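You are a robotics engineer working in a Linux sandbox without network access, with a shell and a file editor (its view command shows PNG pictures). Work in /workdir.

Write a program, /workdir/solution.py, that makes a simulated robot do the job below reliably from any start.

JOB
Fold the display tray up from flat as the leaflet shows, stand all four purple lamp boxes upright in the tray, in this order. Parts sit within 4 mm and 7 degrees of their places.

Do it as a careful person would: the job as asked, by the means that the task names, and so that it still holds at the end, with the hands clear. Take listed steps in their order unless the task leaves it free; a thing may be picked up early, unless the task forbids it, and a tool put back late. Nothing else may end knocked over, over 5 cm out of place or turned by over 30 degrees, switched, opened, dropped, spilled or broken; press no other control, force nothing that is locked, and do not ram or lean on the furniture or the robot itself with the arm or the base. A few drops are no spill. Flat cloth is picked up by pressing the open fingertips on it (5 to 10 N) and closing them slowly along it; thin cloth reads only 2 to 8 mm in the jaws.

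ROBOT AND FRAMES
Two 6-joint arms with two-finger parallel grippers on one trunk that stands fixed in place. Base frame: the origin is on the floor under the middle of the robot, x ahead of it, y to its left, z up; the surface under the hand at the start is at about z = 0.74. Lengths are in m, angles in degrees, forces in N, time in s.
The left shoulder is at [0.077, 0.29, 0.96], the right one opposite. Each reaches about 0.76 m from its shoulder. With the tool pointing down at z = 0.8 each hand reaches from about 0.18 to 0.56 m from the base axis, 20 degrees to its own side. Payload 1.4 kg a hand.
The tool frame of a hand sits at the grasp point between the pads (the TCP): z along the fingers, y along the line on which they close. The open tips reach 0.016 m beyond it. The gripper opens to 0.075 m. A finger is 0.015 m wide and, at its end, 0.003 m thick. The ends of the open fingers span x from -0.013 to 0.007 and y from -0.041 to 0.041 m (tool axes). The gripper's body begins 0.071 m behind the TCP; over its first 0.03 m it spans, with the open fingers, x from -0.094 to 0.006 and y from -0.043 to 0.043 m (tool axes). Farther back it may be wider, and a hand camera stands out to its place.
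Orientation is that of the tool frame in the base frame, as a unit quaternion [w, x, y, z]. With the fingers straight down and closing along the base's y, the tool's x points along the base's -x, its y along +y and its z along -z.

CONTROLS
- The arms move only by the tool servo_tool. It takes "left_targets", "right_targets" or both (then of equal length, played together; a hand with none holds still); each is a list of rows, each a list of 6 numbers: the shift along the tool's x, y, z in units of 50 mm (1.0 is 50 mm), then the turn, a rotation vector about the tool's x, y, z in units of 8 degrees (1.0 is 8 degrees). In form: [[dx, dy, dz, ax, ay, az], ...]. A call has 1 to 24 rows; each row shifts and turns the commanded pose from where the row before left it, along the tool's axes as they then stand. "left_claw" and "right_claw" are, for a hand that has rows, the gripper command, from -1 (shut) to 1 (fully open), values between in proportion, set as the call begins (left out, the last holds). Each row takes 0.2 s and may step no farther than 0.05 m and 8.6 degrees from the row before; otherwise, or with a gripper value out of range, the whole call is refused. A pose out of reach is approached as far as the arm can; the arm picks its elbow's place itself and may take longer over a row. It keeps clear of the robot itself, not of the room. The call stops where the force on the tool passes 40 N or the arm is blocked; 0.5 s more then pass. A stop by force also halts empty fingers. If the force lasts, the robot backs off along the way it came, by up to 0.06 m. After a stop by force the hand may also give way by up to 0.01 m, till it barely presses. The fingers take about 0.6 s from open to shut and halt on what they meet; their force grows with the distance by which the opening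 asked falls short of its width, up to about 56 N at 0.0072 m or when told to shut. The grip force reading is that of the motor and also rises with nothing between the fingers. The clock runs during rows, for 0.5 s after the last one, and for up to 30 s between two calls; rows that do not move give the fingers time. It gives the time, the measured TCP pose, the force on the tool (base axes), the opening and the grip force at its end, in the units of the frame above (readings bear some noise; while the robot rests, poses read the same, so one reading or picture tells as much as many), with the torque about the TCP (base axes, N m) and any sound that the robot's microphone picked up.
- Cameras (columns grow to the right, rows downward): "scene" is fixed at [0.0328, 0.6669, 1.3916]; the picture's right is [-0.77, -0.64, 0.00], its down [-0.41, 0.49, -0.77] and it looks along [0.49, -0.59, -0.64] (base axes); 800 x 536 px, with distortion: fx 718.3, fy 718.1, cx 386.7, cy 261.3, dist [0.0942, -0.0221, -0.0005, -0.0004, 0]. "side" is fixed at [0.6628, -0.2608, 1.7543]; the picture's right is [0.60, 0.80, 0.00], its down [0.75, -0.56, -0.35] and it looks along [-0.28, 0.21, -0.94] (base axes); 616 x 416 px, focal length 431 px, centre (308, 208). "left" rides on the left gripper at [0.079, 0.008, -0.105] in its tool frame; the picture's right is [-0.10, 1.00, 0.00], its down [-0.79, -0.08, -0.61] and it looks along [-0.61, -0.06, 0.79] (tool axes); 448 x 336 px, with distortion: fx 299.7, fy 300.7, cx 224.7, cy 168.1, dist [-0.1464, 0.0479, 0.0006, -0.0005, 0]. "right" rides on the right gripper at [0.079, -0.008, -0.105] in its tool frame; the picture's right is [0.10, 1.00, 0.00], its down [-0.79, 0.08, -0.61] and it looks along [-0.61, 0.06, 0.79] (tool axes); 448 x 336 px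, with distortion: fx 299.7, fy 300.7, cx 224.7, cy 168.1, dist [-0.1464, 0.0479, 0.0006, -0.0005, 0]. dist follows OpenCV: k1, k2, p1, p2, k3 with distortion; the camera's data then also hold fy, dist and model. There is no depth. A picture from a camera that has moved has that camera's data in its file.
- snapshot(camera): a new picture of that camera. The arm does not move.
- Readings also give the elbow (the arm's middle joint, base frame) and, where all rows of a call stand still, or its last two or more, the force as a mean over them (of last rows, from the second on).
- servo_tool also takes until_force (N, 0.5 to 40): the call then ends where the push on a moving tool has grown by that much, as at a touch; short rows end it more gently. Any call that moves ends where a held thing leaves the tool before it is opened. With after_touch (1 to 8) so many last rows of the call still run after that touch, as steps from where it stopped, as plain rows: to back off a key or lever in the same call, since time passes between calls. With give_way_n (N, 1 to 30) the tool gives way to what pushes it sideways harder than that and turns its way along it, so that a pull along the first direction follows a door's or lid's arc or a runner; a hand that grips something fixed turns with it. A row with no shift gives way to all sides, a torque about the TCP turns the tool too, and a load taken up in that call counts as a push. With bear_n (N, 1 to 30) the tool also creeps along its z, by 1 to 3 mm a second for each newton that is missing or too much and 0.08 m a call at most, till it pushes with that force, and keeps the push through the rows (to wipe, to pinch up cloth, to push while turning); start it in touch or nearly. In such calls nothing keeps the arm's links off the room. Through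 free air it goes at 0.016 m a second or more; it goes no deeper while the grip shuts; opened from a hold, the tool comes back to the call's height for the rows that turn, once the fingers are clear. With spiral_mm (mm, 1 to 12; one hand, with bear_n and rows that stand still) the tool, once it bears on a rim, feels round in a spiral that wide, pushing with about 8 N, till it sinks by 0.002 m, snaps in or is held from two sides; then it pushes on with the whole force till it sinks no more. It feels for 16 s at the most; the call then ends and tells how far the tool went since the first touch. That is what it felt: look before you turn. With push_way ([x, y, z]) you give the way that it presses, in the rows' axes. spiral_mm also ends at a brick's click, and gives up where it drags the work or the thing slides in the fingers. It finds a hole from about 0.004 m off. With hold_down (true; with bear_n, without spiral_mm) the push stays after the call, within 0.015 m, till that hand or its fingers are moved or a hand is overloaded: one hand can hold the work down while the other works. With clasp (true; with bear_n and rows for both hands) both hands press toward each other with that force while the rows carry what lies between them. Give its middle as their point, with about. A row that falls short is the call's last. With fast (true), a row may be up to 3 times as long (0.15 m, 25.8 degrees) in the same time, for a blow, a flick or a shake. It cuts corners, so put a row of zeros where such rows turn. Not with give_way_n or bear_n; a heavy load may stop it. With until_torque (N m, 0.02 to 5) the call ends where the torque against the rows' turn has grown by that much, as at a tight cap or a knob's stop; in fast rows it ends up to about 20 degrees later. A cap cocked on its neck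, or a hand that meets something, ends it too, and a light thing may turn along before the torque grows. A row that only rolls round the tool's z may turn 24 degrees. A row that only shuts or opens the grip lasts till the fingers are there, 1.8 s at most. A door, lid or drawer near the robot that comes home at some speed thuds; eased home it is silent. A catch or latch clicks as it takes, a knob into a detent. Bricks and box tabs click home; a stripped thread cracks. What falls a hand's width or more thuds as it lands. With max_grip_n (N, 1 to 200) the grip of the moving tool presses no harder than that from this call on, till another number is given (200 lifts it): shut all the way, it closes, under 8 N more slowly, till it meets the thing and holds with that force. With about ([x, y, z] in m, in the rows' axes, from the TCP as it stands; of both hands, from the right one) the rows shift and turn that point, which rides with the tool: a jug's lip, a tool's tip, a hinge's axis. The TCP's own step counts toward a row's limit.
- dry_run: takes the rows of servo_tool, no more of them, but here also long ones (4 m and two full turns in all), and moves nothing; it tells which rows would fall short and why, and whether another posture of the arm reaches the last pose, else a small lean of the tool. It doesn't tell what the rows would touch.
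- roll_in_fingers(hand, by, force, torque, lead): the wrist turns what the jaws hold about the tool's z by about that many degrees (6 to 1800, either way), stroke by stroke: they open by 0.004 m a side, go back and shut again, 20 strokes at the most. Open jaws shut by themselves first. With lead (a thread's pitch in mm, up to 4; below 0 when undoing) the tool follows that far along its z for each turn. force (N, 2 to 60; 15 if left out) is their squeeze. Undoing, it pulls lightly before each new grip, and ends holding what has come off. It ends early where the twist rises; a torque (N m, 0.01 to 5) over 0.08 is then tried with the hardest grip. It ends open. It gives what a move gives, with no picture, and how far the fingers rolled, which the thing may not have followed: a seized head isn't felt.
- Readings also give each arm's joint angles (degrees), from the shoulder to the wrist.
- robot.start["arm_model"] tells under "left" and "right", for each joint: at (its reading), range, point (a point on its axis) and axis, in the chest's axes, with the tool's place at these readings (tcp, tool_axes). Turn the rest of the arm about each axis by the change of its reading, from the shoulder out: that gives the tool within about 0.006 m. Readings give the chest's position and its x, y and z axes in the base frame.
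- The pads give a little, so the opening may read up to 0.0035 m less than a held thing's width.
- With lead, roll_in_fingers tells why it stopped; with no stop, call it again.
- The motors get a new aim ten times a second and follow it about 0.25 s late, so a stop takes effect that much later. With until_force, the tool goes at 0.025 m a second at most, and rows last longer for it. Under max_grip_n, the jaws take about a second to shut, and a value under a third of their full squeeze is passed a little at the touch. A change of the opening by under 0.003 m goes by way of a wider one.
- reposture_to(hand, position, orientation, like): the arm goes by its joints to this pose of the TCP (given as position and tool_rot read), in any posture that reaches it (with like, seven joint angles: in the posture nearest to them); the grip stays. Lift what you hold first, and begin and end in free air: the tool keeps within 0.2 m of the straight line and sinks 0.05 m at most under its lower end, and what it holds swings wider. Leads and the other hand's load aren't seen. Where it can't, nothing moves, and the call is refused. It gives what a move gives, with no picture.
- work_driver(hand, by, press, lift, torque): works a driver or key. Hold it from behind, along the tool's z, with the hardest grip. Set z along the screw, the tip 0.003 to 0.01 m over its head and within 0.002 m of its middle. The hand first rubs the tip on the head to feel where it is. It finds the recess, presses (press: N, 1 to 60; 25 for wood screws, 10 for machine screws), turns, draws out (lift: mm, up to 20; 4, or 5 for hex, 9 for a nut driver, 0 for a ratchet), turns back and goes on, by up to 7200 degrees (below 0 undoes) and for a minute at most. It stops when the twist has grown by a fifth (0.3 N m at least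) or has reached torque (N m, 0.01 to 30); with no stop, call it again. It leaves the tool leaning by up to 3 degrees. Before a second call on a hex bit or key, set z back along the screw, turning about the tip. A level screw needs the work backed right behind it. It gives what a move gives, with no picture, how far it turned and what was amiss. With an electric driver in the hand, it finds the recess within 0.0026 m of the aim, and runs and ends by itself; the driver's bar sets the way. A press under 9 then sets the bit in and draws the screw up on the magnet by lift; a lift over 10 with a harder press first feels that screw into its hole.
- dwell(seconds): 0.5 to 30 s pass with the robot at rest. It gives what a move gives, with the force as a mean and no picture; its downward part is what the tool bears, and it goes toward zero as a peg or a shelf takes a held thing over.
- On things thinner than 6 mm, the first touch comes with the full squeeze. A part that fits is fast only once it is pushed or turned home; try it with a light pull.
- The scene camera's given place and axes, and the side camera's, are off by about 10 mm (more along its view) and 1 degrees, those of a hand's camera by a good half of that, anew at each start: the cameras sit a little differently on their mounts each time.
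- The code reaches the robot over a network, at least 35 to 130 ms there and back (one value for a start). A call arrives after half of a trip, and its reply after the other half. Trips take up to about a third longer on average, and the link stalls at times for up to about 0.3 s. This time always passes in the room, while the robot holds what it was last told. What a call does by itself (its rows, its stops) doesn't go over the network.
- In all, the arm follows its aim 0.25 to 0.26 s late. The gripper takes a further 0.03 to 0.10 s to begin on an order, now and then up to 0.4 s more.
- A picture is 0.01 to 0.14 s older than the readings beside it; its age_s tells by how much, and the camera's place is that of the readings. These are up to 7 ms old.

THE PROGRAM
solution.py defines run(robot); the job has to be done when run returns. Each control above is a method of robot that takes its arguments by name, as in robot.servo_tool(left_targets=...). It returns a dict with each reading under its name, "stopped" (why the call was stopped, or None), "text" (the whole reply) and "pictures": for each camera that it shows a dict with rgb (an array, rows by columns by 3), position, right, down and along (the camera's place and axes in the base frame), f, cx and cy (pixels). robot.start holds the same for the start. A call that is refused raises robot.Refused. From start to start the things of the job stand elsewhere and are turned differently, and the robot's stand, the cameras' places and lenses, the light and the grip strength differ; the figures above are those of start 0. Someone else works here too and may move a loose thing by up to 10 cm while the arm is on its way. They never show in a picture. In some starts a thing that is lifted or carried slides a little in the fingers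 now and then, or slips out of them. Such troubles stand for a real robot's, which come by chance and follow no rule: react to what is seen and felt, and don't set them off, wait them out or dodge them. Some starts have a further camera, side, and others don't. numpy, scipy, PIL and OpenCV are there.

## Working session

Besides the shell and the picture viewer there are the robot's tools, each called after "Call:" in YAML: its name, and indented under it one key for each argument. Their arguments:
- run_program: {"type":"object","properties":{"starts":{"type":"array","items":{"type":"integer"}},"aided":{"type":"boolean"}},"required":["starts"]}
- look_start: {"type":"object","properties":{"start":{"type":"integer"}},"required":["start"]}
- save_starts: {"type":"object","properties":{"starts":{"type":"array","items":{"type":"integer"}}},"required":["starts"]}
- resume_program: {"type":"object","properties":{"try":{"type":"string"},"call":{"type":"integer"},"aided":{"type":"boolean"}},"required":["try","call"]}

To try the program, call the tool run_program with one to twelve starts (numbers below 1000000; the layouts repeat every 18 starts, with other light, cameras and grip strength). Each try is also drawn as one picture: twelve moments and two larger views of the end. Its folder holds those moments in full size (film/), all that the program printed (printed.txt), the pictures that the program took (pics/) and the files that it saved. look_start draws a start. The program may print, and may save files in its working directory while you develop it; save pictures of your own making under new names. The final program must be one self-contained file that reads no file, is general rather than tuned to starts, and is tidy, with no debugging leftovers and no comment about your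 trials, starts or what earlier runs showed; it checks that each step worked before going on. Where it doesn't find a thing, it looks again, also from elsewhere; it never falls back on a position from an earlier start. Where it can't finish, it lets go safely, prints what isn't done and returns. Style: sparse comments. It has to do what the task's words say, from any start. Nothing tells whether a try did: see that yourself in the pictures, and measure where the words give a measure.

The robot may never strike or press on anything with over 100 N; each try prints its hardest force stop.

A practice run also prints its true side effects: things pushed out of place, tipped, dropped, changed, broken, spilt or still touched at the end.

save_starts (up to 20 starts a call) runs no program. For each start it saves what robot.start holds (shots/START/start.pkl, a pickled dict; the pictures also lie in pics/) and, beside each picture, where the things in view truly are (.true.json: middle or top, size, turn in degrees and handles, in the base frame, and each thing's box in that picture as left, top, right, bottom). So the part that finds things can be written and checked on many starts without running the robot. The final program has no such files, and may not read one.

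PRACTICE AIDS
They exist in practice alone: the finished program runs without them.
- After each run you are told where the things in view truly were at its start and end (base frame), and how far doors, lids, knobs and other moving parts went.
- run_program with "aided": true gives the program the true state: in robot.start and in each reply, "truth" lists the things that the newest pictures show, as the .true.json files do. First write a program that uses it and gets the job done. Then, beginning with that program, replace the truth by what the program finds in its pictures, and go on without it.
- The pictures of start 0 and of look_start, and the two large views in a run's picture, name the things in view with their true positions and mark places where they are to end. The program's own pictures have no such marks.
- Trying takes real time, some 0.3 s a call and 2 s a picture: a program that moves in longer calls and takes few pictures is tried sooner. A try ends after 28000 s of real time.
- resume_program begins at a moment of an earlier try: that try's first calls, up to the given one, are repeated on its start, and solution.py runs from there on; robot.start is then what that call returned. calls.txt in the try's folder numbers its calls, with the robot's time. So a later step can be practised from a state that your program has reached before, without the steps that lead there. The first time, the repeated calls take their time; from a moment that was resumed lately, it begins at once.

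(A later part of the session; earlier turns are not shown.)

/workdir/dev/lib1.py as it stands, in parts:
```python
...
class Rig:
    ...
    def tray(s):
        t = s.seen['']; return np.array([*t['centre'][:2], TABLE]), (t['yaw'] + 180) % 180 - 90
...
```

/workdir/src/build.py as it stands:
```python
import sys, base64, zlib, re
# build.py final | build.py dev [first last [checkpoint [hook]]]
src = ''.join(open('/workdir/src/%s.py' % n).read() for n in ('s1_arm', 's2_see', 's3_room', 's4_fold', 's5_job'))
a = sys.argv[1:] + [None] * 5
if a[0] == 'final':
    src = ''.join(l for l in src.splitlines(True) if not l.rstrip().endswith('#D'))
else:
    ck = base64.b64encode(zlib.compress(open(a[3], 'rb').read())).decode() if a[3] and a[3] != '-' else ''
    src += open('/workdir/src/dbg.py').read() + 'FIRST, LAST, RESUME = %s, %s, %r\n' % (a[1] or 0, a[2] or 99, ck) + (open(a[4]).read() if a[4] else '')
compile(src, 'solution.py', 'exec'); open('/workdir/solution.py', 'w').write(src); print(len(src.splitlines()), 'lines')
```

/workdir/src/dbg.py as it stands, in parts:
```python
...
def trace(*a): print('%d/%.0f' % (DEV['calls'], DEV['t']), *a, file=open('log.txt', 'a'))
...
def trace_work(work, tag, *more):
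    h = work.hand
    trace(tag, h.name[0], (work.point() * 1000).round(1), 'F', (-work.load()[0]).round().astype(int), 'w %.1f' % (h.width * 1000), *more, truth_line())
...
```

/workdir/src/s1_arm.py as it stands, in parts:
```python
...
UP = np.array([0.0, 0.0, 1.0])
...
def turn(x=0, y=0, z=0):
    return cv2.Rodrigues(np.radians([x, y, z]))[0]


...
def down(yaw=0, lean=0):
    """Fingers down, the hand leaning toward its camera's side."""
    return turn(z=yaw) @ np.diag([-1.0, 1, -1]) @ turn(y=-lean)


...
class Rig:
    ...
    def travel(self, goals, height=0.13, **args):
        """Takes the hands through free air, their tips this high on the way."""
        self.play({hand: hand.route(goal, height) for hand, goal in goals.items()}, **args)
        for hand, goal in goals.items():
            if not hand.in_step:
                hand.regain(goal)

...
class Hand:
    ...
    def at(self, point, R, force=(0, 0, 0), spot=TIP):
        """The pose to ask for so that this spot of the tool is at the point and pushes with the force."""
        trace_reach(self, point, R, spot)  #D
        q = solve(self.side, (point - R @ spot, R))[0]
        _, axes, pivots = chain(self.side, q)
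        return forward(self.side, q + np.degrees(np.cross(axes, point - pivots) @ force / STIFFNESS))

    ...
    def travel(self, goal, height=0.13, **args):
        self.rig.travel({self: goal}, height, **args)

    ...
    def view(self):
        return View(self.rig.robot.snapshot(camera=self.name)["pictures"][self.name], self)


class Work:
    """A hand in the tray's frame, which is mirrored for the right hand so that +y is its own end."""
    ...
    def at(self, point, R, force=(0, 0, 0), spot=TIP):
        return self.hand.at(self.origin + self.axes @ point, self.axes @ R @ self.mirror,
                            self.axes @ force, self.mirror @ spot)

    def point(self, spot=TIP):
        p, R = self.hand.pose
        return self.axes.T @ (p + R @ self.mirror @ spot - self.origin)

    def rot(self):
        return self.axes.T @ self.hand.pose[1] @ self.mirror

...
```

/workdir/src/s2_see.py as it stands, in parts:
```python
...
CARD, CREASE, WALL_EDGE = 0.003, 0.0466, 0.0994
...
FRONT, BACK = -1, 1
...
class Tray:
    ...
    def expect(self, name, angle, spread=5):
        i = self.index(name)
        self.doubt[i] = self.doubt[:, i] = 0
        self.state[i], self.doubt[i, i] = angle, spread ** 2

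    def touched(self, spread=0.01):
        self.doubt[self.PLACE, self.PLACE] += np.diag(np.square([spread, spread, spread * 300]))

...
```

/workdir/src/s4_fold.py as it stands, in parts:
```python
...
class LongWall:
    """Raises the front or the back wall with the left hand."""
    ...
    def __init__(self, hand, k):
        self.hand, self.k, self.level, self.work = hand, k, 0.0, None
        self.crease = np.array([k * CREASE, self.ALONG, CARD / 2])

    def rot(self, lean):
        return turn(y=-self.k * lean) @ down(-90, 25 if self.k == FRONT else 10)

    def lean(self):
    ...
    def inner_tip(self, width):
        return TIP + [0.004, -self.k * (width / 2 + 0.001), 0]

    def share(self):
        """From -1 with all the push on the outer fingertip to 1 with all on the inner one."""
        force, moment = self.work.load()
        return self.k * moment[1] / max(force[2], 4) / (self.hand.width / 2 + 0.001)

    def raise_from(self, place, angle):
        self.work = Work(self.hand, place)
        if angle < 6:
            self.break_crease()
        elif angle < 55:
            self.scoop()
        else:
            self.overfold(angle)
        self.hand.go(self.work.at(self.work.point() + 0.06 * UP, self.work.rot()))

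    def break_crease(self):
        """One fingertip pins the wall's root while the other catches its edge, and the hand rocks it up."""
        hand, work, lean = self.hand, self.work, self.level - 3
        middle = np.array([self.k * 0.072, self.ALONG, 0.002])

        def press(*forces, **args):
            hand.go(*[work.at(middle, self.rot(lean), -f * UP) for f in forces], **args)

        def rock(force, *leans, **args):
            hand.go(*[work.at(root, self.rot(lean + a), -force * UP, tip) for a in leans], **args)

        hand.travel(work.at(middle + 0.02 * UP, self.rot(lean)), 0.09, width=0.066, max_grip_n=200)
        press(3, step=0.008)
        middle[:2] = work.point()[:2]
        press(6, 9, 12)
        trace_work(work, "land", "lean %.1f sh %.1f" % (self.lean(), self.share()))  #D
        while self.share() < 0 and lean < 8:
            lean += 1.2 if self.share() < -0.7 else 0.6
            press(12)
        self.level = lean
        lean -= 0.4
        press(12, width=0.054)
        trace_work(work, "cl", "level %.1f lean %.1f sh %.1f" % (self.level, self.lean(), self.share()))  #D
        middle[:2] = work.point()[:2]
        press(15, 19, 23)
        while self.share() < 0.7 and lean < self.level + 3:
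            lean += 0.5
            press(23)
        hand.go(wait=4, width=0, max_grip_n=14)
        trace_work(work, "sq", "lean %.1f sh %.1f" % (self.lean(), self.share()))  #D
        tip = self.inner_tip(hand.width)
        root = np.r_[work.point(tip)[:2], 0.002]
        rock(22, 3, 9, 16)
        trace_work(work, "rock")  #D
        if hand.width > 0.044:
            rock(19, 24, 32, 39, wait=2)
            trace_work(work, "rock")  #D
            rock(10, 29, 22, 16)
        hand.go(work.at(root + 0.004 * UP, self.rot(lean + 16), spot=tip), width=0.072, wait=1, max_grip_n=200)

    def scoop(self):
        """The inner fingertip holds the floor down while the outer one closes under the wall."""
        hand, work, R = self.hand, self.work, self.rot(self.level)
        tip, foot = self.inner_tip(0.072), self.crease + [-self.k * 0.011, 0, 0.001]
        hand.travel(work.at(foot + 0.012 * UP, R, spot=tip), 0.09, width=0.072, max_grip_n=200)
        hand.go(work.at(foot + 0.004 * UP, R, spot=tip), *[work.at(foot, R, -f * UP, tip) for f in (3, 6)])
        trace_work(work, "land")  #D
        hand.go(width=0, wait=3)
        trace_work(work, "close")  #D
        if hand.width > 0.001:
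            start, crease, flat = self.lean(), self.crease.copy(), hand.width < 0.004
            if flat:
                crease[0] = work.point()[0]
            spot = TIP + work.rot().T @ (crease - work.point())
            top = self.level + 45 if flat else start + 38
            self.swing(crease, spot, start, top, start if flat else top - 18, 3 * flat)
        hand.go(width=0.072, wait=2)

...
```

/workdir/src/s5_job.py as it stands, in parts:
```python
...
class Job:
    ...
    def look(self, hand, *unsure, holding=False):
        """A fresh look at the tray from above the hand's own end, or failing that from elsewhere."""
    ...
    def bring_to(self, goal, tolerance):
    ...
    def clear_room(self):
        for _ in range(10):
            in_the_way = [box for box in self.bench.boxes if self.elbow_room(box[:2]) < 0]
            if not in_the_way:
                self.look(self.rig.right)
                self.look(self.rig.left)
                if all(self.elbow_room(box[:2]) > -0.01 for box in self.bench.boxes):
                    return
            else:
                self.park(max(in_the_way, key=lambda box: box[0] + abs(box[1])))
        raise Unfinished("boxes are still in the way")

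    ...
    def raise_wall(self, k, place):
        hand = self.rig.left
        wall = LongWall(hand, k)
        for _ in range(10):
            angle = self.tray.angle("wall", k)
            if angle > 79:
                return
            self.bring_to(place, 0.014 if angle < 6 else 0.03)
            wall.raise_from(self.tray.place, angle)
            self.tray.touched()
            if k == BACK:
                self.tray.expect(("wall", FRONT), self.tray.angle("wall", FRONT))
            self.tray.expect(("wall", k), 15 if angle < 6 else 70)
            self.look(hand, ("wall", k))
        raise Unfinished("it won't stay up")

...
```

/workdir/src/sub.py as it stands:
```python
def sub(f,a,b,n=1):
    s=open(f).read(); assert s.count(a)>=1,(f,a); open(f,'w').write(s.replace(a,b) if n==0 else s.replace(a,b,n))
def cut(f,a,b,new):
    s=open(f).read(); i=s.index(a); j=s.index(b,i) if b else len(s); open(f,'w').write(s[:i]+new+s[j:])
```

```bash
mkdir -p /workdir/tmp; cd /workdir/src; cat > /workdir/tmp/h1.py <<'E'
def pinch(job, side=10, open_=0.066, mid=0.072, share=0.7, mode='force', P=23, snap=False, k=FRONT, top=17):
    trace('--- variant', side, open_, mid, share, mode, P)
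    hand = job.rig.left; self = LongWall(hand, k); work = self.work = Work(hand, job.tray.place)
    self.rot = lambda lean: turn(y=-k * lean) @ down(-90, side)
    lean = -3; middle = np.array([k * mid, self.ALONG, 0.002])
    def press(*forces, **args): hand.go(*[work.at(middle, self.rot(lean), -f * UP) for f in forces], **args)
    def rock(force, *leans, **args): hand.go(*[work.at(root, self.rot(lean + a), -force * UP, tip) for a in leans], **args)
    def log(tag): trace_work(work, tag, "lean %.1f sh %.1f g %.0f" % (self.lean(), self.share(), job.rig.last['left_gripper_force']))
    hand.travel(work.at(middle + 0.02 * UP, self.rot(lean)), 0.09, width=open_, max_grip_n=200)
    log('above')
    press(3, step=0.008); log('touch')
    middle[:2] = work.point()[:2]
    press(6, 9, 12); log('land')
    if snap: hand.view()
    while self.share() < 0 and lean < 8:
        lean += 1.2 if self.share() < -0.7 else 0.6
        press(12)
    self.level = lean; lean -= 0.4
    press(12, width=0.054); log('cl')
    if snap: hand.view()
    middle[:2] = work.point()[:2]
    press(15, 19, P)
    while self.share() < share and lean < self.level + 3:
        lean += 0.5; press(P)
    log('pr')
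    if mode == 'force': hand.go(wait=2, width=0, max_grip_n=14)
    else: hand.go(wait=2, width=mode, max_grip_n=200)
    log('sq')
    if snap: hand.view()
    tip = self.inner_tip(hand.width); root = np.r_[work.point(tip)[:2], 0.002]
    rock(P - 1, 3, 6); log('rock6')
    if snap: hand.view()
    rock(P - 1, 11, top); log('rock17')
    rock(10, 8, 3)
    hand.go(work.at(root + 0.004 * UP, self.rot(lean + 3), spot=tip), width=0.072, wait=1, max_grip_n=200)
    hand.go(work.at(work.point() + 0.06 * UP, work.rot()))
    job.tray.touched(); job.look(hand)
def HOOK(job, steps):
    def go():
        job.bring_to(job.front_place, 0.014)
        pinch(job, side=25, snap=True)
        pinch(job, side=10, snap=True)
        pinch(job, side=0)
        pinch(job, side=10, share=-2)
        pinch(job, side=10, share=-2, mode=0.0495)
        pinch(job, side=10, open_=0.075, mid=0.071)
        pinch(job, side=25, share=-2)
        pinch(job, side=25, open_=0.075, mid=0.069, share=0.3)
    return [('exp', go)]
E
python3 build.py dev 0 4 ../runs/038_start9/ck_raising_the_front.pkl /workdir/tmp/h1.py
```

```text
1435 lines
```

Call:
resume_program:
  try: "038_start9"
  call: 72
  aided: true

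```text
start 9: the program ran to its end; ended at 306 s after 145 calls; force stops 0; side effects: none; picture: runs/039_start9/film.png
truly, at the start (base frame, m): display tray middle [0.382, -0.144, 0.741], turned 111.0 degrees; purple lamp box middle [0.216, 0.127, 0.788], turned -43.0 degrees; purple lamp box middle [0.29, 0.246, 0.788], turned 160.0 degrees; purple lamp box middle [0.235, -0.186, 0.788], turned -140.0 degrees; purple lamp box middle [0.638, -0.346, 0.788], turned -47.0 degrees; display tray right inner wall middle [0.306, 0.053, 0.741], turned to -0.0 degrees (shut 90.0, open 0.0); display tray right wall top middle [0.316, 0.026, 0.741], turned to -0.0 degrees (shut 90.0, open 0.0); display tray back wall middle [0.313, -0.171, 0.741], turned to -0.0 degrees (shut 90.0, open 0.0); display tray right outer wall middle [0.327, -0.002, 0.741], turned to 0.0 degrees (shut 90.0, open 0.0); display tray left back ear middle [0.366, -0.303, 0.741], turned to 0.0 degrees (shut 90.0, open 0.0); display tray right back ear middle [0.264, -0.037, 0.741], turned to 0.0 degrees (shut 90.0, open 0.0); display tray right front ear middle [0.398, 0.014, 0.741], turned to 0.0 degrees (shut 90.0, open 0.0); display tray left outer wall middle [0.436, -0.287, 0.741], turned to 0.0 degrees (shut 90.0, open 0.0); display tray left wall top middle [0.447, -0.315, 0.741], turned to -0.0 degrees (shut 90.0, open 0.0); display tray front wall middle [0.45, -0.118, 0.741], turned to -0.0 degrees (shut 90.0, open 0.0); display tray left front ear middle [0.499, -0.252, 0.741], turned to 0.0 degrees (shut 90.0, open 0.0)
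truly, at the end (base frame, m): display tray middle [0.377, -0.005, 0.741], turned 91.0 degrees; purple lamp box middle [0.567, 0.239, 0.788], turned -8.0 degrees; purple lamp box middle [0.563, 0.342, 0.788], turned -175.0 degrees; purple lamp box middle [0.262, -0.504, 0.788], turned -136.0 degrees; purple lamp box middle [0.638, -0.346, 0.788], turned -47.0 degrees; display tray right inner wall middle [0.374, 0.206, 0.742], turned to 0.0 degrees (shut 90.0, open 0.0); display tray left inner wall middle [0.381, -0.216, 0.742], turned to 0.0 degrees (shut 90.0, open 0.0); display tray right wall top middle [0.374, 0.177, 0.742], turned to -0.1 degrees (shut 90.0, open 0.0); display tray left wall top middle [0.381, -0.187, 0.742], turned to 0.0 degrees (shut 90.0, open 0.0); display tray right back ear middle [0.304, 0.136, 0.745], turned to 0.4 degrees (shut 90.0, open 0.0); display tray left back ear middle [0.309, -0.149, 0.745], turned to 0.3 degrees (shut 90.0, open 0.0); display tray right outer wall middle [0.375, 0.147, 0.742], turned to 0.5 degrees (shut 90.0, open 0.0); display tray left outer wall middle [0.38, -0.158, 0.742], turned to 0.1 degrees (shut 90.0, open 0.0); display tray right front ear middle [0.446, 0.138, 0.742], turned to 0.3 degrees (shut 90.0, open 0.0); display tray left front ear middle [0.451, -0.146, 0.742], turned to 0.2 degrees (shut 90.0, open 0.0); display tray back wall middle [0.305, -0.006, 0.746], turned to 8.8 degrees (shut 90.0, open 0.0)
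truly, parts that move: display tray right inner wall turns from 90 (shut) to 0 (open) degrees: -0 at the start, -0 to 0.2 on the way, 0 at the end; display tray right wall top turns from 90 (shut) to 0 (open) degrees: -0 at the start, -0.2 to -0 on the way, -0.1 at the end; display tray back wall turns from 90 (shut) to 0 (open) degrees: -0 at the start, -0 to 25.6 on the way, 8.8 at the end; display tray right outer wall turns from 90 (shut) to 0 (open) degrees: 0 at the start, 0 to 0.6 on the way, 0.5 at the end; display tray left back ear turns from 90 (shut) to 0 (open) degrees: 0 at the start, 0 to 0.3 on the way, 0.3 at the end; display tray right back ear turns from 90 (shut) to 0 (open) degrees: 0 at the start, 0 to 0.4 on the way, 0.4 at the end; display tray right front ear turns from 90 (shut) to 0 (open) degrees: 0 at the start, 0 to 0.3 on the way, 0.3 at the end; display tray left outer wall turns from 90 (shut) to 0 (open) degrees: 0 at the start, 0 to 0.2 on the way, 0.1 at the end
```

```bash
cd /workdir; cut -c1-150 runs/039_start9/log.txt | sed 's/T\[/[/' ; ls runs/039_start9/pics
```

```text
72/0 ===== exp |  [0.382, -0.144, 21, 0] [ 1.2  0.8 -0.1  3.2  0.3 -0.3  0.1 -0.3 -0.1] [ 0.9 -0.4 -0.   0.3  0.6 -1.7  0.2 -0.5 -0.1]
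76/112 drag [array([ 0., -2.,  0.]), array([ 1., -0.,  2.])] [array([  0.   ,   0.   , -44.984]), array([ 0.   ,  0.   , 11.288])] {1: -1, -1: 1} |  T
77/116 drag [array([ 3., -3., -1.]), array([ 19., -10.,   3.])] |  [0.373, -0.023, 5, 0]
78/117 drag [array([-1., 11., -1.]), array([-1.,  8.,  3.])] |  [0.361, -0.001, 3, 0]
82/125 fit l sur 2 hits 163 sh 0.97  [0.354 0.002 4.8] |  [0.36, -0.002, 4, 0]
82/125 --- variant 25 0.066 0.072 0.7 force 23
83/128 above l [-67.8  90.2  24.9] F [-1  0 -3] w 66.0 lean -3.6 sh -0.2 g 0 |  [0.36, -0.002, 4, 0]
84/129 touch l [-74.7  95.5   4.8] F [-1 -3 -6] w 66.0 lean -2.4 sh -1.1 g 0 |  [0.36, -0.002, 4, 0]
85/130 land l [-76.3  96.3   3.6] F [ -4   2 -14] w 65.7 lean -1.9 sh -1.2 g 0 |  [0.36, -0.002, 4, 0]
89/133 cl l [-73.1  97.    3.3] F [  0  -1 -13] w 54.2 lean -1.9 sh -0.4 g 2 |  [0.362, -0.002, 3, 0]
95/137 pr l [-75.6  99.5   0.9] F [  4  -1 -24] w 54.2 lean -0.2 sh 0.9 g 1 |  [0.362, -0.002, 3, 0]
96/143 sq l [-75.5  99.8   1.3] F [  4   1 -24] w 53.6 lean -0.1 sh 0.7 g 14 |  [0.362, -0.002, 3, 0]
98/144 rock6 l [-74.5  99.5   5. ] F [  3   1 -19] w 53.3 lean 5.7 sh 1.1 g 12 | bw=7 [0.362, -0.002, 3, 0]
100/146 rock17 l [-65.1 100.1   7.8] F [ -1   2 -18] w 40.3 lean 15.0 sh 0.6 g 0 |  [0.362, -0.002, 3, 0]
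105/152 fit l sur 0 hits 158 sh 0.95  [0.358 0.003 4.7] |  [0.362, -0.002, 3, 0]
105/152 --- variant 10 0.066 0.072 0.7 force 23
106/154 above l [-71.2  87.8  23.7] F [ 2 -2 -1] w 65.7 lean -3.4 sh 0.2 g 0 |  [0.362, -0.002, 3, 0]
107/155 touch l [-75.1  92.1   3.1] F [ 2  0 -7] w 65.7 lean -2.5 sh -1.0 g 0 |  [0.362, -0.002, 3, 0]
108/156 land l [-77.7  91.1   2.5] F [  0  -1 -13] w 65.4 lean -2.4 sh -1.1 g 0 |  [0.362, -0.002, 3, 0]
113/160 cl l [-74.6  92.    1.9] F [  2   1 -11] w 54.2 lean -1.5 sh 0.6 g 4 |  [0.363, -0.002, 3, 0]
116/162 pr l [-75.8  92.1   0.7] F [  4  -1 -22] w 54.2 lean -1.2 sh 0.8 g 4 |  [0.363, -0.002, 3, 0]
117/167 sq l [-75.7  92.1   0.7] F [  4   0 -22] w 53.9 lean -1.1 sh 0.8 g 15 |  [0.363, -0.002, 3, 0]
119/168 rock6 l [-75.4  92.1   3.5] F [  3   0 -20] w 53.6 lean 5.1 sh 1.2 g 13 | bw=7 [0.363, -0.002, 3, 0]
121/169 rock17 l [-72.7  93.5   7.7] F [  3   0 -22] w 53.3 lean 15.0 sh 1.3 g 11 | bw=17 [0.363, -0.002, 3, 0]
126/175 fit l sur 1 hits 154 sh 0.99  [0.359 0.004 4.5] | bw=2 [0.363, -0.002, 3, 0]
126/175 --- variant 0 0.066 0.072 0.7 force 23
127/177 above l [-70.7  87.2  25.3] F [ 0 -1 -2] w 65.7 lean -3.0 sh -0.4 g 0 | bw=2 [0.363, -0.002, 3, 0]
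128/178 touch l [-73.8  90.6   1.7] F [ 1  0 -6] w 65.7 lean -2.3 sh -0.9 g 0 | bw=2 [0.363, -0.002, 3, 0]
129/179 land l [-75.7  89.1   0.8] F [  0   0 -12] w 65.7 lean -2.1 sh -0.8 g 0 | bw=2 [0.363, -0.002, 3, 0]
131/181 cl l [-74.3  88.9   0.9] F [  1  -1 -12] w 55.5 lean -2.2 sh 0.6 g 9 | bw=2 [0.364, -0.003, 3, 0]
133/183 pr l [-74.7  88.3  -0.6] F [  3  -1 -21] w 55.2 lean -2.2 sh 0.9 g 10 | bw=2 [0.364, -0.003, 3, 0]
134/189 sq l [-74.7  88.3  -0.6] F [  2  -2 -21] w 55.2 lean -2.2 sh 0.6 g 9 | bw=2 [0.364, -0.003, 3, 0]
135/191 rock6 l [-74.2  88.6   1.7] F [  1  -2 -24] w 54.9 lean 3.5 sh 1.1 g 16 | bw=8 [0.364, -0.003, 3, 0]
136/192 rock17 l [-72.   90.1   6.5] F [  4  -1 -19] w 54.6 lean 13.8 sh 1.5 g 13 | bw=20 [0.364, -0.003, 3, 0]
141/197 fit l sur 1 hits 156 sh 0.96  [0.362 0.002 4.3] | bw=5 [0.365, -0.003, 3, 0]
141/197 --- variant 10 0.066 0.072 -2 force 23
142/199 above l [-68.7  87.   24. ] F [-1 -1 -2] w 66.0 lean -3.3 sh -0.3 g 0 | bw=5 [0.365, -0.003, 3, 0]
143/200 touch l [-75.3  92.    2.5] F [ 1 -3 -5] w 66.0 lean -2.5 sh -0.9 g 0 | bw=5 [0.365, -0.003, 3, 0]
144/202 land l [-76.8  92.    1.7] F [ -2   1 -11] w 65.7 lean -2.5 sh -1.2 g 0 | bw=5 [0.365, -0.003, 3, 0]
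146/203 cl l [-74.6  92.5   1.4] F [  0   1 -11] w 54.9 lean -2.3 sh 0.6 g 6 | bw=4 [0.366, -0.003, 3, 0]
147/204 pr l [-76.3  92.2   0. ] F [  0   2 -23] w 54.9 lean -2.0 sh -0.1 g 5 | bw=4 [0.366, -0.003, 3, 0]
148/210 sq l [-76.5  92.3  -0.1] F [  1   2 -22] w 53.9 lean -2.0 sh 0.2 g 12 | bw=4 [0.366, -0.003, 3, 0]
149/211 rock6 l [-76.4  92.8   2.2] F [  2  -1 -19] w 53.9 lean 3.0 sh 1.0 g 11 | bw=10 [0.366, -0.003, 3, 0]
150/212 rock17 l [-73.8  94.    6.5] F [  4  -1 -18] w 53.6 lean 13.3 sh 1.5 g 8 | bw=21 [0.366, -0.003, 3, 0]
155/218 fit l sur 1 hits 147 sh 0.96  [0.365 0.002 4.1] | bw=6 [0.366, -0.003, 3, 0]
155/218 --- variant 10 0.066 0.072 -2 0.0495 23
156/220 above l [-69.6  88.   25.2] F [ 0  0 -2] w 66.7 lean -3.5 sh -0.1 g 0 | bw=6 [0.366, -0.003, 3, 0]
157/221 touch l [-74.1  90.4   2.4] F [ 1 -1 -4] w 66.7 lean -2.6 sh 0.3 g 0 | bw=6 [0.366, -0.003, 3, 0]
158/222 land l [-75.7  89.7   1.6] F [ -2   1 -11] w 66.3 lean -2.6 sh -1.1 g 0 | bw=6 [0.366, -0.003, 3, 0]
161/224 cl l [-74.2  90.9   1.6] F [  1   0 -11] w 54.6 lean -1.7 sh 0.5 g 2 | bw=6 [0.368, -0.004, 3, 0]
162/226 pr l [-75.9  90.7   0.3] F [  2  -1 -20] w 54.6 lean -1.9 sh 0.7 g 2 | bw=6 [0.368, -0.004, 3, 0]
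163/227 sq l [-76.4  90.7   0.4] F [  2   1 -20] w 50.8 lean -1.7 sh 0.8 g 7 | bw=6 [0.368, -0.004, 3, 0]
164/228 rock6 l [-75.8  90.5   2.7] F [  0   3 -19] w 50.8 lean 3.7 sh 1.3 g 7 | bw=11 [0.368, -0.004, 3, 0]
165/229 rock17 l [-73.7  92.3   6.1] F [  2  -1 -19] w 50.8 lean 13.9 sh 1.1 g 6 | bw=20 [0.368, -0.004, 3, 0]
170/234 fit l sur 1 hits 155 sh 0.91  [0.369 0.002 3.7] | bw=6 [0.368, -0.004, 3, 0]
170/234 --- variant 10 0.075 0.071 0.7 force 23
171/236 above l [-68.4  87.6  22.4] F [-1  0 -3] w 74.7 lean -3.7 sh -0.3 g 0 | bw=6 [0.368, -0.004, 3, 0]
172/237 touch l [-73.4  92.2   2. ] F [ 2 -1 -6] w 74.7 lean -2.7 sh -0.2 g 0 | bw=6 [0.368, -0.004, 3, 0]
173/238 land l [-75.4  91.8   1.2] F [ -1   0 -12] w 74.4 lean -2.4 sh -0.8 g 0 | bw=6 [0.368, -0.004, 3, 0]
176/241 cl l [-73.3  92.2   1.3] F [  2  -1 -12] w 54.6 lean -2.2 sh 0.8 g 6 | bw=7 [0.372, -0.004, 2, 0]
177/242 pr l [-74.5  91.9  -0.2] F [  1   1 -20] w 54.6 lean -1.9 sh 0.7 g 5 | bw=7 [0.372, -0.004, 2, 0]
178/248 sq l [-74.5  92.1  -0.4] F [  2   0 -21] w 54.2 lean -1.9 sh 0.7 g 14 | bw=7 [0.372, -0.004, 2, 0]
179/249 rock6 l [-74.8  92.8   2.1] F [  2   0 -19] w 53.9 lean 3.7 sh 1.3 g 13 | bw=13 [0.372, -0.004, 2, 0]
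180/250 rock17 l [-71.6  93.9   5.7] F [  4  -1 -20] w 53.3 lean 13.9 sh 1.3 g 11 | bw=24 [0.372, -0.004, 2, 0]
185/256 fit l sur 1 hits 154 sh 0.95  [0.374 0.001 3.3] | bw=7 [0.372, -0.004, 2, 0]
185/256 --- variant 25 0.066 0.072 -2 force 23
186/258 above l [-68.3  91.3  22.9] F [ 1  0 -2] w 66.0 lean -3.6 sh -0.2 g 0 | bw=7 [0.372, -0.004, 2, 0]
187/259 touch l [-74.6  95.4   3.5] F [ 2 -2 -8] w 65.7 lean -2.6 sh 0.4 g 0 | bw=7 [0.372, -0.005, 2, 0]
188/260 land l [-75.7  96.8   2.5] F [ -2   2 -14] w 66.0 lean -2.4 sh -0.4 g 0 | bw=7 [0.372, -0.005, 2, 0]
190/262 cl l [-75.5  96.5   2.6] F [  1   0 -13] w 55.2 lean -2.6 sh 0.3 g 7 | bw=7 [0.373, -0.005, 2, 0]
191/264 pr l [-80.2  99.6  -0.2] F [  1   2 -24] w 55.2 lean -1.8 sh 0.0 g 7 | bw=7 [0.373, -0.005, 2, 0]
192/269 sq l [-80.7  99.7  -0.1] F [  1   2 -22] w 53.9 lean -1.9 sh 0.1 g 10 | bw=7 [0.373, -0.005, 2, 0]
193/271 rock6 l [-79.3  98.    3.4] F [  1   1 -18] w 52.4 lean 2.5 sh 0.8 g 10 | bw=12 [0.373, -0.005, 2, 0]
194/272 rock17 l [-76.6  99.5   6.6] F [  2   0 -19] w 50.8 lean 12.7 sh 1.1 g 9 | bw=22 [0.373, -0.005, 2, 0]
199/278 fit l sur 1 hits 152 sh 0.95  [0.377 0.001 3.1] | bw=8 [0.373, -0.005, 2, 0]
199/278 --- variant 25 0.075 0.069 0.3 force 23
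200/280 above l [-64.6  86.7  23.1] F [-1  0 -2] w 74.7 lean -3.8 sh -0.2 g 0 | bw=8 [0.373, -0.005, 2, 0]
201/282 touch l [-70.8  92.8   3.5] F [  3  -2 -10] w 74.7 lean -2.5 sh 0.4 g 0 | bw=8 [0.373, -0.005, 2, 0]
202/283 land l [-72.4  92.9   2.1] F [  0   0 -16] w 74.7 lean -2.3 sh 0.1 g 0 | bw=8 [0.373, -0.005, 2, 0]
203/284 cl l [-72.4  93.2   2.1] F [  1  -1 -16] w 55.2 lean -2.8 sh 0.5 g 9 | bw=9 [0.377, -0.005, 1, 0]
206/287 pr l [-75.6  95.2   0.1] F [  4   0 -24] w 54.9 lean -2.0 sh 0.8 g 7 | bw=9 [0.377, -0.005, 1, 0]
207/292 sq l [-76.8  95.5  -0.2] F [  3   0 -24] w 54.6 lean -2.1 sh 0.6 g 14 | bw=9 [0.377, -0.005, 1, 0]
208/293 rock6 l [-75.6  94.9   2.5] F [  2   0 -20] w 54.2 lean 3.0 sh 1.1 g 12 | bw=14 [0.377, -0.005, 1, 0]
209/294 rock17 l [-72.   96.9   6.5] F [  3   0 -19] w 53.6 lean 12.8 sh 1.3 g 9 | bw=26 [0.377, -0.005, 1, 0]
214/300 fit l sur 1 hits 147 sh 0.89  [0.382 0.001 2.3] | bw=9 [0.377, -0.005, 1, 0]
214/300 ===== end | bw=9 [0.377, -0.005, 1, 0] [ 1.3  1.1 -0.4  1.9  0.9 -0.2 -0.1 -0.2  0. ] [ 0.7 -0.4 -0.   0.3  0.6 -1.7  0.2 -0.5 -0.1]
088_left.json
088_left.png
101_left.json
101_left.png
106_left.json
106_left.png
110_left.json
110_left.png
118_left.json
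118_left.png
120_left.json
120_left.png
127_left.json
127_left.png
132_left.json
132_left.png
137_left.json
137_left.png
142_left.json
142_left.png
144_left.json
144_left.png
150_left.json
150_left.png
167_left.json
167_left.png
183_left.json
183_left.png
200_left.json
200_left.png
216_left.json
216_left.png
232_left.json
232_left.png
248_left.json
248_left.png
```

```bash
cd /workdir/src; cat > /workdir/tmp/ed.py <<'E'
import sys; sys.path.insert(0,'/workdir/src')
from sub import *
f='/workdir/src/s4_fold.py'
sub(f,'''        self.hand, self.k, self.level, self.work = hand, k, 0.0, None
        self.crease = np.array([k * CREASE, self.ALONG, CARD / 2])

    def rot(self, lean):
        return turn(y=-self.k * lean) @ down(-90, 25 if self.k == FRONT else 10)
''','''        self.hand, self.k, self.level, self.work, self.missed = hand, k, -2.0, None, False
        self.crease, self.slant = np.array([k * CREASE, self.ALONG, CARD / 2]), 25 if k == FRONT else 10

    def rot(self, lean):
        return turn(y=-self.k * lean) @ down(-90, self.slant)
''')
sub(f,'''        self.work = Work(self.hand, place)
        if angle < 6:
            self.break_crease()
''','''        flat, self.missed = angle < 7 or (self.missed and angle < 15), False
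        self.work, self.slant = Work(self.hand, place), 5 if flat else 25 if self.k == FRONT else 10
        if flat:
            self.break_crease()
''')
sub(f,"hand, work, lean = self.hand, self.work, self.level - 3\n","hand, work, lean = self.hand, self.work, -3\n")
sub(f,"0.09, width=0.066, max_grip_n=200)","0.09, width=0.07, max_grip_n=200)")
sub(f,"middle = np.array([self.k * 0.072, self.ALONG, 0.002])","middle = np.array([self.k * 0.072 + 0.002, self.ALONG, 0.002])")
sub(f,"while self.share() < 0.7 and lean < self.level + 3:","while self.share() < 0.6 and lean < self.level + 1.5:")
sub(f,"hand.go(wait=4, width=0, max_grip_n=14)","hand.go(wait=2, width=0, max_grip_n=14)")
sub(f,"rock(19, 24, 32, 39, wait=2)","rock(22, 24, 32, 39, wait=2, max_grip_n=8)")
sub(f,'''        trace_work(work, "close")  #D
        if hand.width > 0.001:
            start, crease, flat''','''        trace_work(work, "close")  #D
        self.missed = hand.width < 0.001
        if not self.missed:
            start, crease, flat''')
f='/workdir/src/s5_job.py'
sub(f,'''        for _ in range(10):
            angle = self.tray.angle("wall", k)
            if angle > 79:
                return
            self.bring_to(place, 0.014 if angle < 6 else 0.03)
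''','''        for _ in range(12):
            angle = self.tray.angle("wall", k)
            self.bring_to(place, 0.014 if angle < 7 else 0.03)
''')
sub(f,'''            self.tray.expect(("wall", k), 15 if angle < 6 else 70)
            self.look(hand, ("wall", k))
''','''            self.tray.expect(("wall", k), 15 if angle < 7 else 70)
            self.look(hand, ("wall", k))
            if self.tray.angle("wall", k) > 78:
                return
''')
E
python3 /workdir/tmp/ed.py; python3 build.py dev 4 7 ../runs/038_start0/ck_end.pkl
```

```text
1388 lines
```

Call:
resume_program:
  try: "038_start0"
  call: 154
  aided: true

```text
start 0: the program ran to its end; ended at 500 s after 102 calls; force stops 0; side effects: none; picture: runs/040_start0/film.png
truly, at the start (base frame, m): display tray middle [0.508, -0.009, 0.741], turned -76.0 degrees; purple lamp box middle [0.39, 0.394, 0.788], turned 158.0 degrees; purple lamp box middle [0.54, 0.366, 0.788], turned -86.0 degrees; purple lamp box middle [0.357, -0.145, 0.788], turned -62.0 degrees; purple lamp box middle [0.511, -0.41, 0.788], turned -73.0 degrees; display tray left front ear middle [0.403, 0.111, 0.741], turned to 0.0 degrees (shut 90.0, open 0.0); display tray left wall top middle [0.462, 0.168, 0.741], turned to -0.0 degrees (shut 90.0, open 0.0); display tray left outer wall middle [0.47, 0.139, 0.741], turned to 0.0 degrees (shut 90.0, open 0.0); display tray left inner wall middle [0.455, 0.196, 0.741], turned to -0.0 degrees (shut 90.0, open 0.0); display tray front wall middle [0.437, -0.027, 0.741], turned to -0.0 degrees (shut 90.0, open 0.0); display tray right front ear middle [0.474, -0.165, 0.741], turned to 0.0 degrees (shut 90.0, open 0.0); display tray left back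 ear middle [0.542, 0.146, 0.741], turned to 0.0 degrees (shut 90.0, open 0.0); display tray right outer wall middle [0.545, -0.157, 0.741], turned to 0.0 degrees (shut 90.0, open 0.0); display tray right wall top middle [0.553, -0.186, 0.741], turned to -0.0 degrees (shut 90.0, open 0.0); display tray back wall middle [0.578, 0.009, 0.741], turned to -0.0 degrees (shut 90.0, open 0.0); display tray right inner wall middle [0.56, -0.214, 0.741], turned to -0.0 degrees (shut 90.0, open 0.0)
truly, at the end (base frame, m): display tray middle [0.377, 0.012, 0.741], turned -86.0 degrees; purple lamp box middle [0.405, 0.511, 0.788], turned 122.0 degrees; purple lamp box middle [0.54, 0.366, 0.788], turned -86.0 degrees; purple lamp box middle [0.581, -0.322, 0.788], turned -93.0 degrees; purple lamp box middle [0.524, -0.488, 0.788], turned -113.0 degrees; display tray left inner wall middle [0.362, 0.222, 0.743], turned to 1.2 degrees (shut 90.0, open 0.0); display tray right wall top middle [0.389, -0.147, 0.786], turned to 46.1 degrees (shut 90.0, open 0.0); display tray left wall top middle [0.364, 0.193, 0.742], turned to 1.2 degrees (shut 90.0, open 0.0); display tray right inner wall middle [0.387, -0.123, 0.799], turned to 60.2 degrees (shut 90.0, open 0.0); display tray left front ear middle [0.339, 0.133, 0.769], turned to 84.9 degrees (shut 90.0, open 0.0); display tray right outer wall middle [0.387, -0.131, 0.762], turned to 50.8 degrees (shut 90.0, open 0.0); display tray right front ear middle [0.356, -0.113, 0.769], turned to 89.3 degrees (shut 90.0, open 0.0); display tray left outer wall middle [0.366, 0.164, 0.742], turned to 0.5 degrees (shut 90.0, open 0.0); display tray left back ear middle [0.399, 0.138, 0.769], turned to 83.4 degrees (shut 90.0, open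 0.0); display tray right back ear middle [0.417, -0.11, 0.769], turned to 86.0 degrees (shut 90.0, open 0.0); display tray front wall middle [0.328, 0.008, 0.768], turned to 83.2 degrees (shut 90.0, open 0.0)
truly, parts that move: display tray left front ear turns from 90 (shut) to 0 (open) degrees: 0 at the start, -7.3 to 142.7 on the way, 84.9 at the end; display tray left wall top turns from 90 (shut) to 0 (open) degrees: -0 at the start, -0.1 to 1.6 on the way, 1.2 at the end; display tray left outer wall turns from 90 (shut) to 0 (open) degrees: 0 at the start, 0 to 4.4 on the way, 0.5 at the end; display tray left inner wall turns from 90 (shut) to 0 (open) degrees: -0 at the start, -0 to 1.2 on the way, 1.2 at the end; display tray front wall turns from 90 (shut) to 0 (open) degrees: -0 at the start, -0 to 140.1 on the way, 83.2 at the end; display tray right front ear turns from 90 (shut) to 0 (open) degrees: 0 at the start, -7.3 to 152 on the way, 89.3 at the end; display tray left back ear turns from 90 (shut) to 0 (open) degrees: 0 at the start, -2.4 to 140.5 on the way, 83.4 at the end; display tray right outer wall turns from 90 (shut) to 0 (open) degrees: 0 at the start, 0 to 90.5 on the way, 50.8 at the end
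Stopped while locking the end walls: a tab didn't click. Not done: locking the end walls, squaring the walls.
```

```bash
cd /workdir; cut -c1-230 runs/040_start0/log.txt | sed 's/T\[/[/' ; ls runs/040_start0/pics | grep png
```

```text
154/0 ===== turning in the ears | bw=81 fw=76 [0.39, 0.0, 3, 0] [-1.  -0.  -0.4 -0.7 -1.  -0.5 -0.6 -0.9 -0.3] [-0.2  0.2  0.2  3.1 -3.2  0.1  0.1 -0.  -0.3]
159/286 fit r sur 5 hits 146 sh 0.90 fw=78 bw=81 [0.385 -0.009 1.6] | bw=81 fw=76 [0.39, 0.0, 3, 0]
162/290 hold r [44.3 38.3  9.5] F [  1  -1 -18] w 2.0 | bw=90 fw=76 [0.391, 0.0, 4, 0]
164/293 fit l sur 1 hits 145 sh 0.96 fw=78 bw=90 [0.385 -0.011 1.6] | bw=90 fw=76 [0.391, 0.0, 4, 0]
167/314 ear held l [ 31.5 110.4  27.3] F [ 3 -1  0] w 0.0 | bw=90 fw=76 lbe=140 [0.391, 0.0, 3, 0]
170/318 fit l sur 0 hits 158 sh 0.99 fw=78 bw=90 lbe=85 [0.385 -0.012 1.5] | bw=90 fw=76 lbe=84 [0.391, 0.0, 3, 0]
174/325 released r [ 45.7  65.8 110.8] F [1 0 1] w 44.8 | bw=81 fw=76 lbe=84 [0.389, 0.0, 3, 0]
176/327 fit r sur 1 hits 141 sh 0.90 fw=78 bw=81 lbe=85 [0.385 -0.012 1.5] | bw=81 fw=76 lbe=84 [0.389, 0.0, 3, 0]
179/332 hold r [-49.5  36.7  14.1] F [  3  -1 -18] w 2.0 | bw=81 fw=90 lbe=84 [0.39, 0.002, 4, 0]
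181/335 fit l sur 1 hits 153 sh 0.99 fw=90 bw=81 lbe=85 [0.383 -0.009 2.2] | bw=81 fw=90 lbe=84 [0.39, 0.002, 4, 0]
184/356 ear held l [-28.7 111.1  24.9] F [ 0 -1 -2] w 0.0 | bw=81 fw=89 lbe=84 lfe=143 [0.39, 0.002, 4, 0]
187/360 fit l sur 0 hits 148 sh 0.97 fw=90 lfe=85 bw=81 lbe=85 [0.384 -0.011 2.3] | bw=81 fw=90 lbe=84 lfe=85 [0.39, 0.002, 4, 0]
191/367 released r [-46.5  65.  114.3] F [2 0 2] w 45.2 | bw=81 fw=84 lbe=84 lfe=85 [0.391, 0.001, 4, 0]
194/373 fit l sur 0 hits 161 sh 0.99 fw=84 lfe=84 bw=81 lbe=85 [0.384 -0.009 1.6] | bw=81 fw=84 lbe=84 lfe=85 [0.391, 0.001, 4, 0]
197/378 hold l [44.5 40.7 11.4] F [  1   0 -20] w 2.0 | bw=90 fw=84 lbe=84 lfe=85 [0.388, 0.002, 4, 0]
199/380 fit r sur 1 hits 125 sh 0.93 fw=84 lfe=84 bw=90 lbe=85 [0.382 -0.008 1.9] | bw=90 fw=83 lbe=84 lfe=85 [0.388, 0.002, 4, 0]
202/402 ear held r [ 31.4 111.3  26.1] F [ 1 -1  1] w 0.0 | bw=90 fw=83 lbe=84 lfe=85 rbe=145 [0.388, 0.002, 4, 0]
205/406 fit r sur 0 hits 122 sh 0.96 fw=84 lfe=84 bw=90 lbe=85 rbe=85 [0.383 -0.007 1.8] | bw=90 fw=83 lbe=84 lfe=85 rbe=86 [0.388, 0.002, 4, 0]
209/413 released l [ 45.7  67.  111.5] F [1 0 1] w 44.6 | bw=81 fw=83 lbe=84 lfe=85 rbe=86 [0.386, 0.002, 3, 0]
211/415 fit l sur 1 hits 162 sh 0.98 fw=84 lfe=84 bw=81 lbe=85 rbe=87 [0.381 -0.008 1.7] | bw=81 fw=83 lbe=84 lfe=85 rbe=86 [0.386, 0.002, 3, 0]
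214/420 hold l [-49.3  37.9  17.2] F [  0   1 -18] w 2.0 | bw=81 fw=90 lbe=84 lfe=85 rbe=86 [0.383, 0.001, 3, 0]
216/423 fit r sur 1 hits 131 sh 0.99 fw=91 lfe=84 bw=81 lbe=86 rbe=87 [0.377 -0.008 1.5] | bw=81 fw=90 lbe=84 lfe=85 rbe=86 [0.383, 0.001, 3, 0]
219/444 ear held r [-34.3 113.6  22.4] F [-1 -2 -2] w 0.0 | bw=81 fw=90 lbe=83 lfe=85 rbe=86 rfe=152 [0.383, 0.001, 3, 0]
222/448 fit r sur 0 hits 134 sh 0.99 fw=90 lfe=84 rfe=85 bw=81 lbe=87 rbe=87 [0.378 -0.008 1.6] | bw=81 fw=90 lbe=83 lfe=85 rbe=86 rfe=91 [0.383, 0.001, 3, 0]
226/456 released l [-47.8  64.4 117.5] F [1 0 2] w 44.8 | bw=81 fw=84 lbe=83 lfe=85 rbe=86 rfe=91 [0.384, 0.001, 3, 0]
226/456 ===== locking the end walls | bw=81 fw=84 lbe=83 lfe=85 rbe=86 rfe=91 [0.384, 0.001, 3, 0] [-1.3 -0.  -0.4 -0.4 -1.  -0.5 -0.6 -0.8 -0.3] [-0.4  0.4 -0.4  3.6 -3.3  0.2  0.   0.  -0.2]
228/458 fit l sur 0 hits 154 sh 1.00 fw=85 lfe=83 rfe=88 bw=81 lbe=87 rbe=88 [0.378 -0.008 1.6] | bw=81 fw=84 lbe=83 lfe=85 rbe=86 rfe=91 [0.384, 0.001, 3, 0]
231/463 hold l [-48.5  35.6  17.9] F [  0   1 -18] w 2.0 | bw=81 fw=89 lbe=83 lfe=85 rbe=86 rfe=91 [0.382, 0.001, 3, 0]
233/466 fit r sur 0 hits 135 sh 0.99 fw=90 lfe=83 rfe=88 bw=81 lbe=88 rbe=88 [0.377 -0.008 1.5] | bw=81 fw=89 lbe=83 lfe=85 rbe=86 rfe=91 [0.382, 0.001, 3, 0]
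236/473 tilt l [-45.1  38.4  34.3] F [-3  2  2] w 2.0 | bw=81 fw=88 lbe=83 lfe=85 low=4 lwt=2 rbe=86 rfe=91 [0.384, 0.006, 4, 7]
238/476 lift r [ -6.2 207.3  43.2] F [-2 -3  2] w 0.0 | bw=81 fw=90 lbe=83 lfe=85 rbe=86 rfe=91 riw=9 row=23 rwt=10 [0.384, 0.006, 4, 0]
239/478 raise r [ -5.  162.5  81.7] F [ 5 -2  0] w 0.0 | bw=81 fw=90 lbe=83 lfe=85 rbe=86 rfe=91 riw=9 row=60 rwt=10 [0.384, 0.006, 4, 0]
241/481 roll r [ -5.  134.2  89.5] F [ 3 -5  0] w 49.4 | bw=81 fw=90 lbe=83 lfe=85 rbe=90 rfe=91 riw=10 row=90 rwt=13 [0.384, 0.006, 4, 0]
242/482 roll r [ -5.1 118.2  78.3] F [ 2 -2 -1] w 49.4 | bw=81 fw=90 lbe=83 lfe=85 rbe=90 rfe=91 riw=13 row=90 rwt=41 [0.384, 0.006, 4, 0]
243/483 roll r [ -5.4 110.2  62.1] F [ 0 -2 -2] w 49.6 | bw=81 fw=90 lbe=83 lfe=85 rbe=90 rfe=91 riw=12 row=90 rwt=71 [0.384, 0.006, 4, 0]
244/484 roll r [ -5.3 112.   48. ] F [-1 -1 -4] w 49.6 | bw=81 fw=90 lbe=83 lfe=85 rbe=90 rfe=91 riw=23 row=90 rwt=85 [0.384, 0.006, 4, 0]
245/485 tuck r [ -4.  107.8  29.4] F [-3  3 -1] w 34.6 | bw=81 fw=90 lbe=83 lfe=85 rbe=90 rfe=91 riw=50 row=90 rwt=88 [0.384, 0.006, 4, 0]
246/486 tuck r [ -4.4 114.5  20.3] F [ 2  0 -3] w 21.6 | bw=82 fw=90 lbe=83 lfe=85 rbe=89 rfe=91 riw=74 row=90 rwt=88 [0.384, 0.006, 4, 0]
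247/487 tuck r [ -4.5 116.1  18.6] F [-2  0 -6] w 13.4 | bw=82 fw=89 lbe=83 lfe=85 rbe=90 rfe=91 riw=101 row=90 rwt=72 [0.384, 0.006, 4, 0]
248/488 tuck r [ -4.8 117.9  18.6] F [-1  0 -6] w 8.4 | bw=81 fw=89 lbe=83 lfe=85 rbe=90 rfe=90 riw=111 row=90 rwt=69 [0.384, 0.006, 4, 0]
249/489 tuck r [ -4.6 118.4  18.8] F [-2  1 -6] w 8.4 | bw=81 fw=89 lbe=83 lfe=85 rbe=90 rfe=90 riw=111 row=90 rwt=69 [0.384, 0.006, 4, 0]
251/492 off r [ -7.1 117.8  96.8] F [ 1 -1  3] w 40.4 | bw=81 fw=90 lbe=83 lfe=85 rbe=86 rfe=89 riw=60 row=51 rwt=46 [0.384, 0.006, 4, 0]
252/492 ===== end | bw=81 fw=90 lbe=83 lfe=85 rbe=86 rfe=89 riw=60 row=51 rwt=46 [0.384, 0.006, 4, 0] [-1.3 -0.  -0.4 -0.5 -1.1 -0.4 -0.6 -0.8 -0.3] [-0.4  0.4 -0.5  3.6 -3.4  0.2  0.   0.  -0.2]
183_left.png
188_right.png
194_left.png
201_left.png
207_right.png
213_left.png
220_left.png
227_left.png
233_right.png
240_right.png
246_left.png
251_right.png
259_right.png
265_left.png
270_right.png
290_right.png
```

View /workdir/runs/040_start0/film.png

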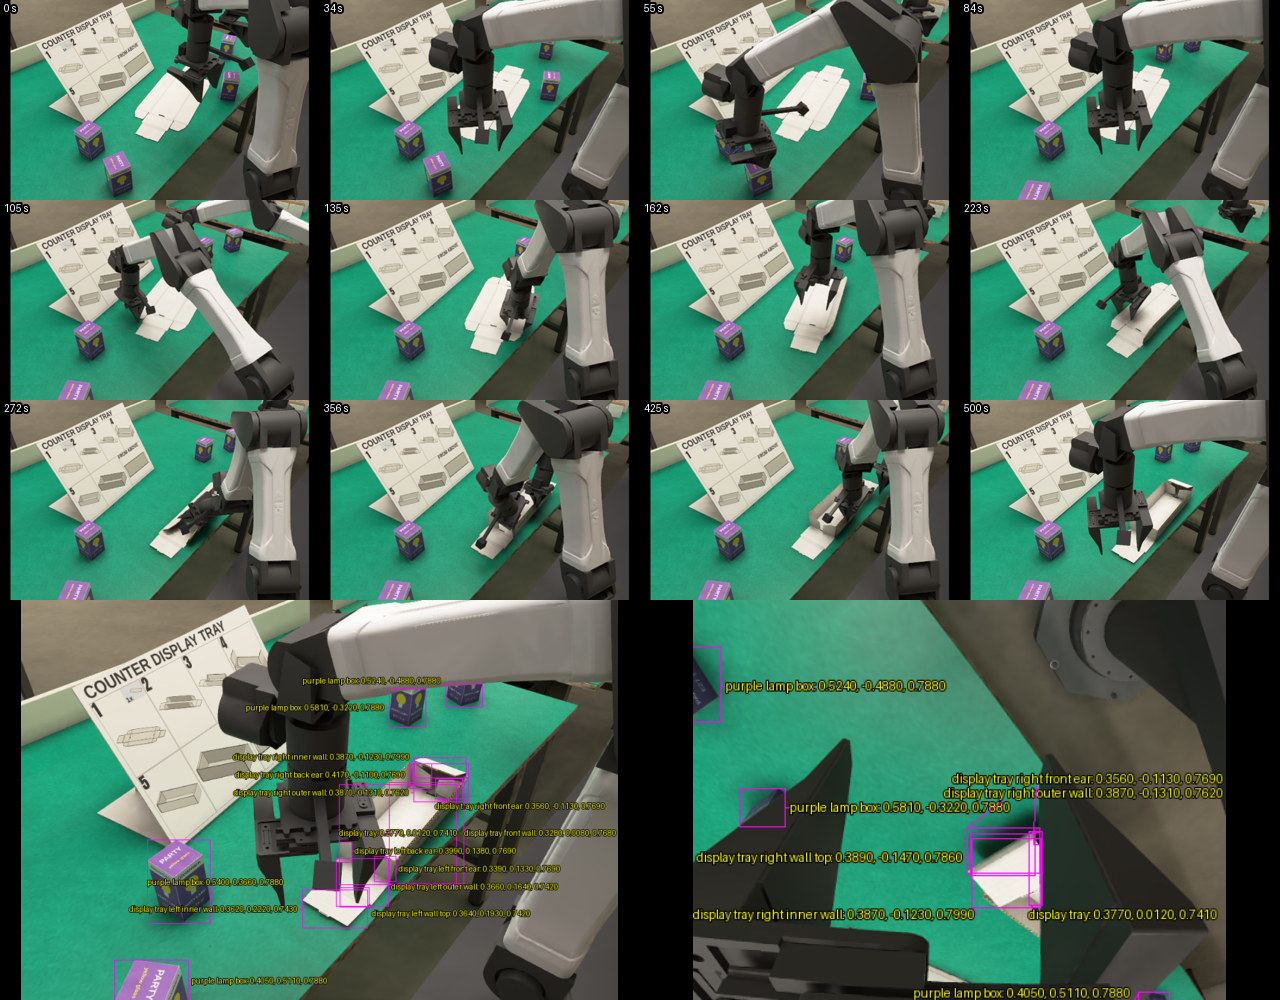

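```bash
cd /workdir; grep -l -i "click" runs/0[0-3]*/*.txt | head -20; for r in 031 032 033 034 035; do echo == $r; grep -h -i -B7 -A3 "click" runs/${r}_start17/log.txt runs/${r}_start17/printed.txt 2>/dev/null | cut -c1-200 | head -28; done
```

```text
runs/033_start17/log.txt
== 031
== 032
== 033
1/284 pinch l [ -2.2 116.8  21.7] F [ 0  0 -7] w 14.9/19 bw=84 fw=87 lbe=90 lfe=90 liw=95 low=90 lwt=74 T[0.376, -0.012, 0, 0]
  EXTRA heard click []
  STOP stopped in row 3 (left hand): the held thing left the tool; the commanded pose is now the measured one
2/286 pinch l [ -3.  119.2  20.4] F [0 0 0] w 9.9/2 bw=83 fw=87 lbe=89 lfe=89 liw=99 low=90 lwt=80 T[0.376, -0.012, 0, 0]
3/287 pinch l [ -2.9 119.5  19. ] F [ 0  0 -5] w 9.2/9 bw=83 fw=87 lbe=89 lfe=89 liw=99 low=90 lwt=81 T[0.376, -0.012, 0, 0]
== 034
== 035
```

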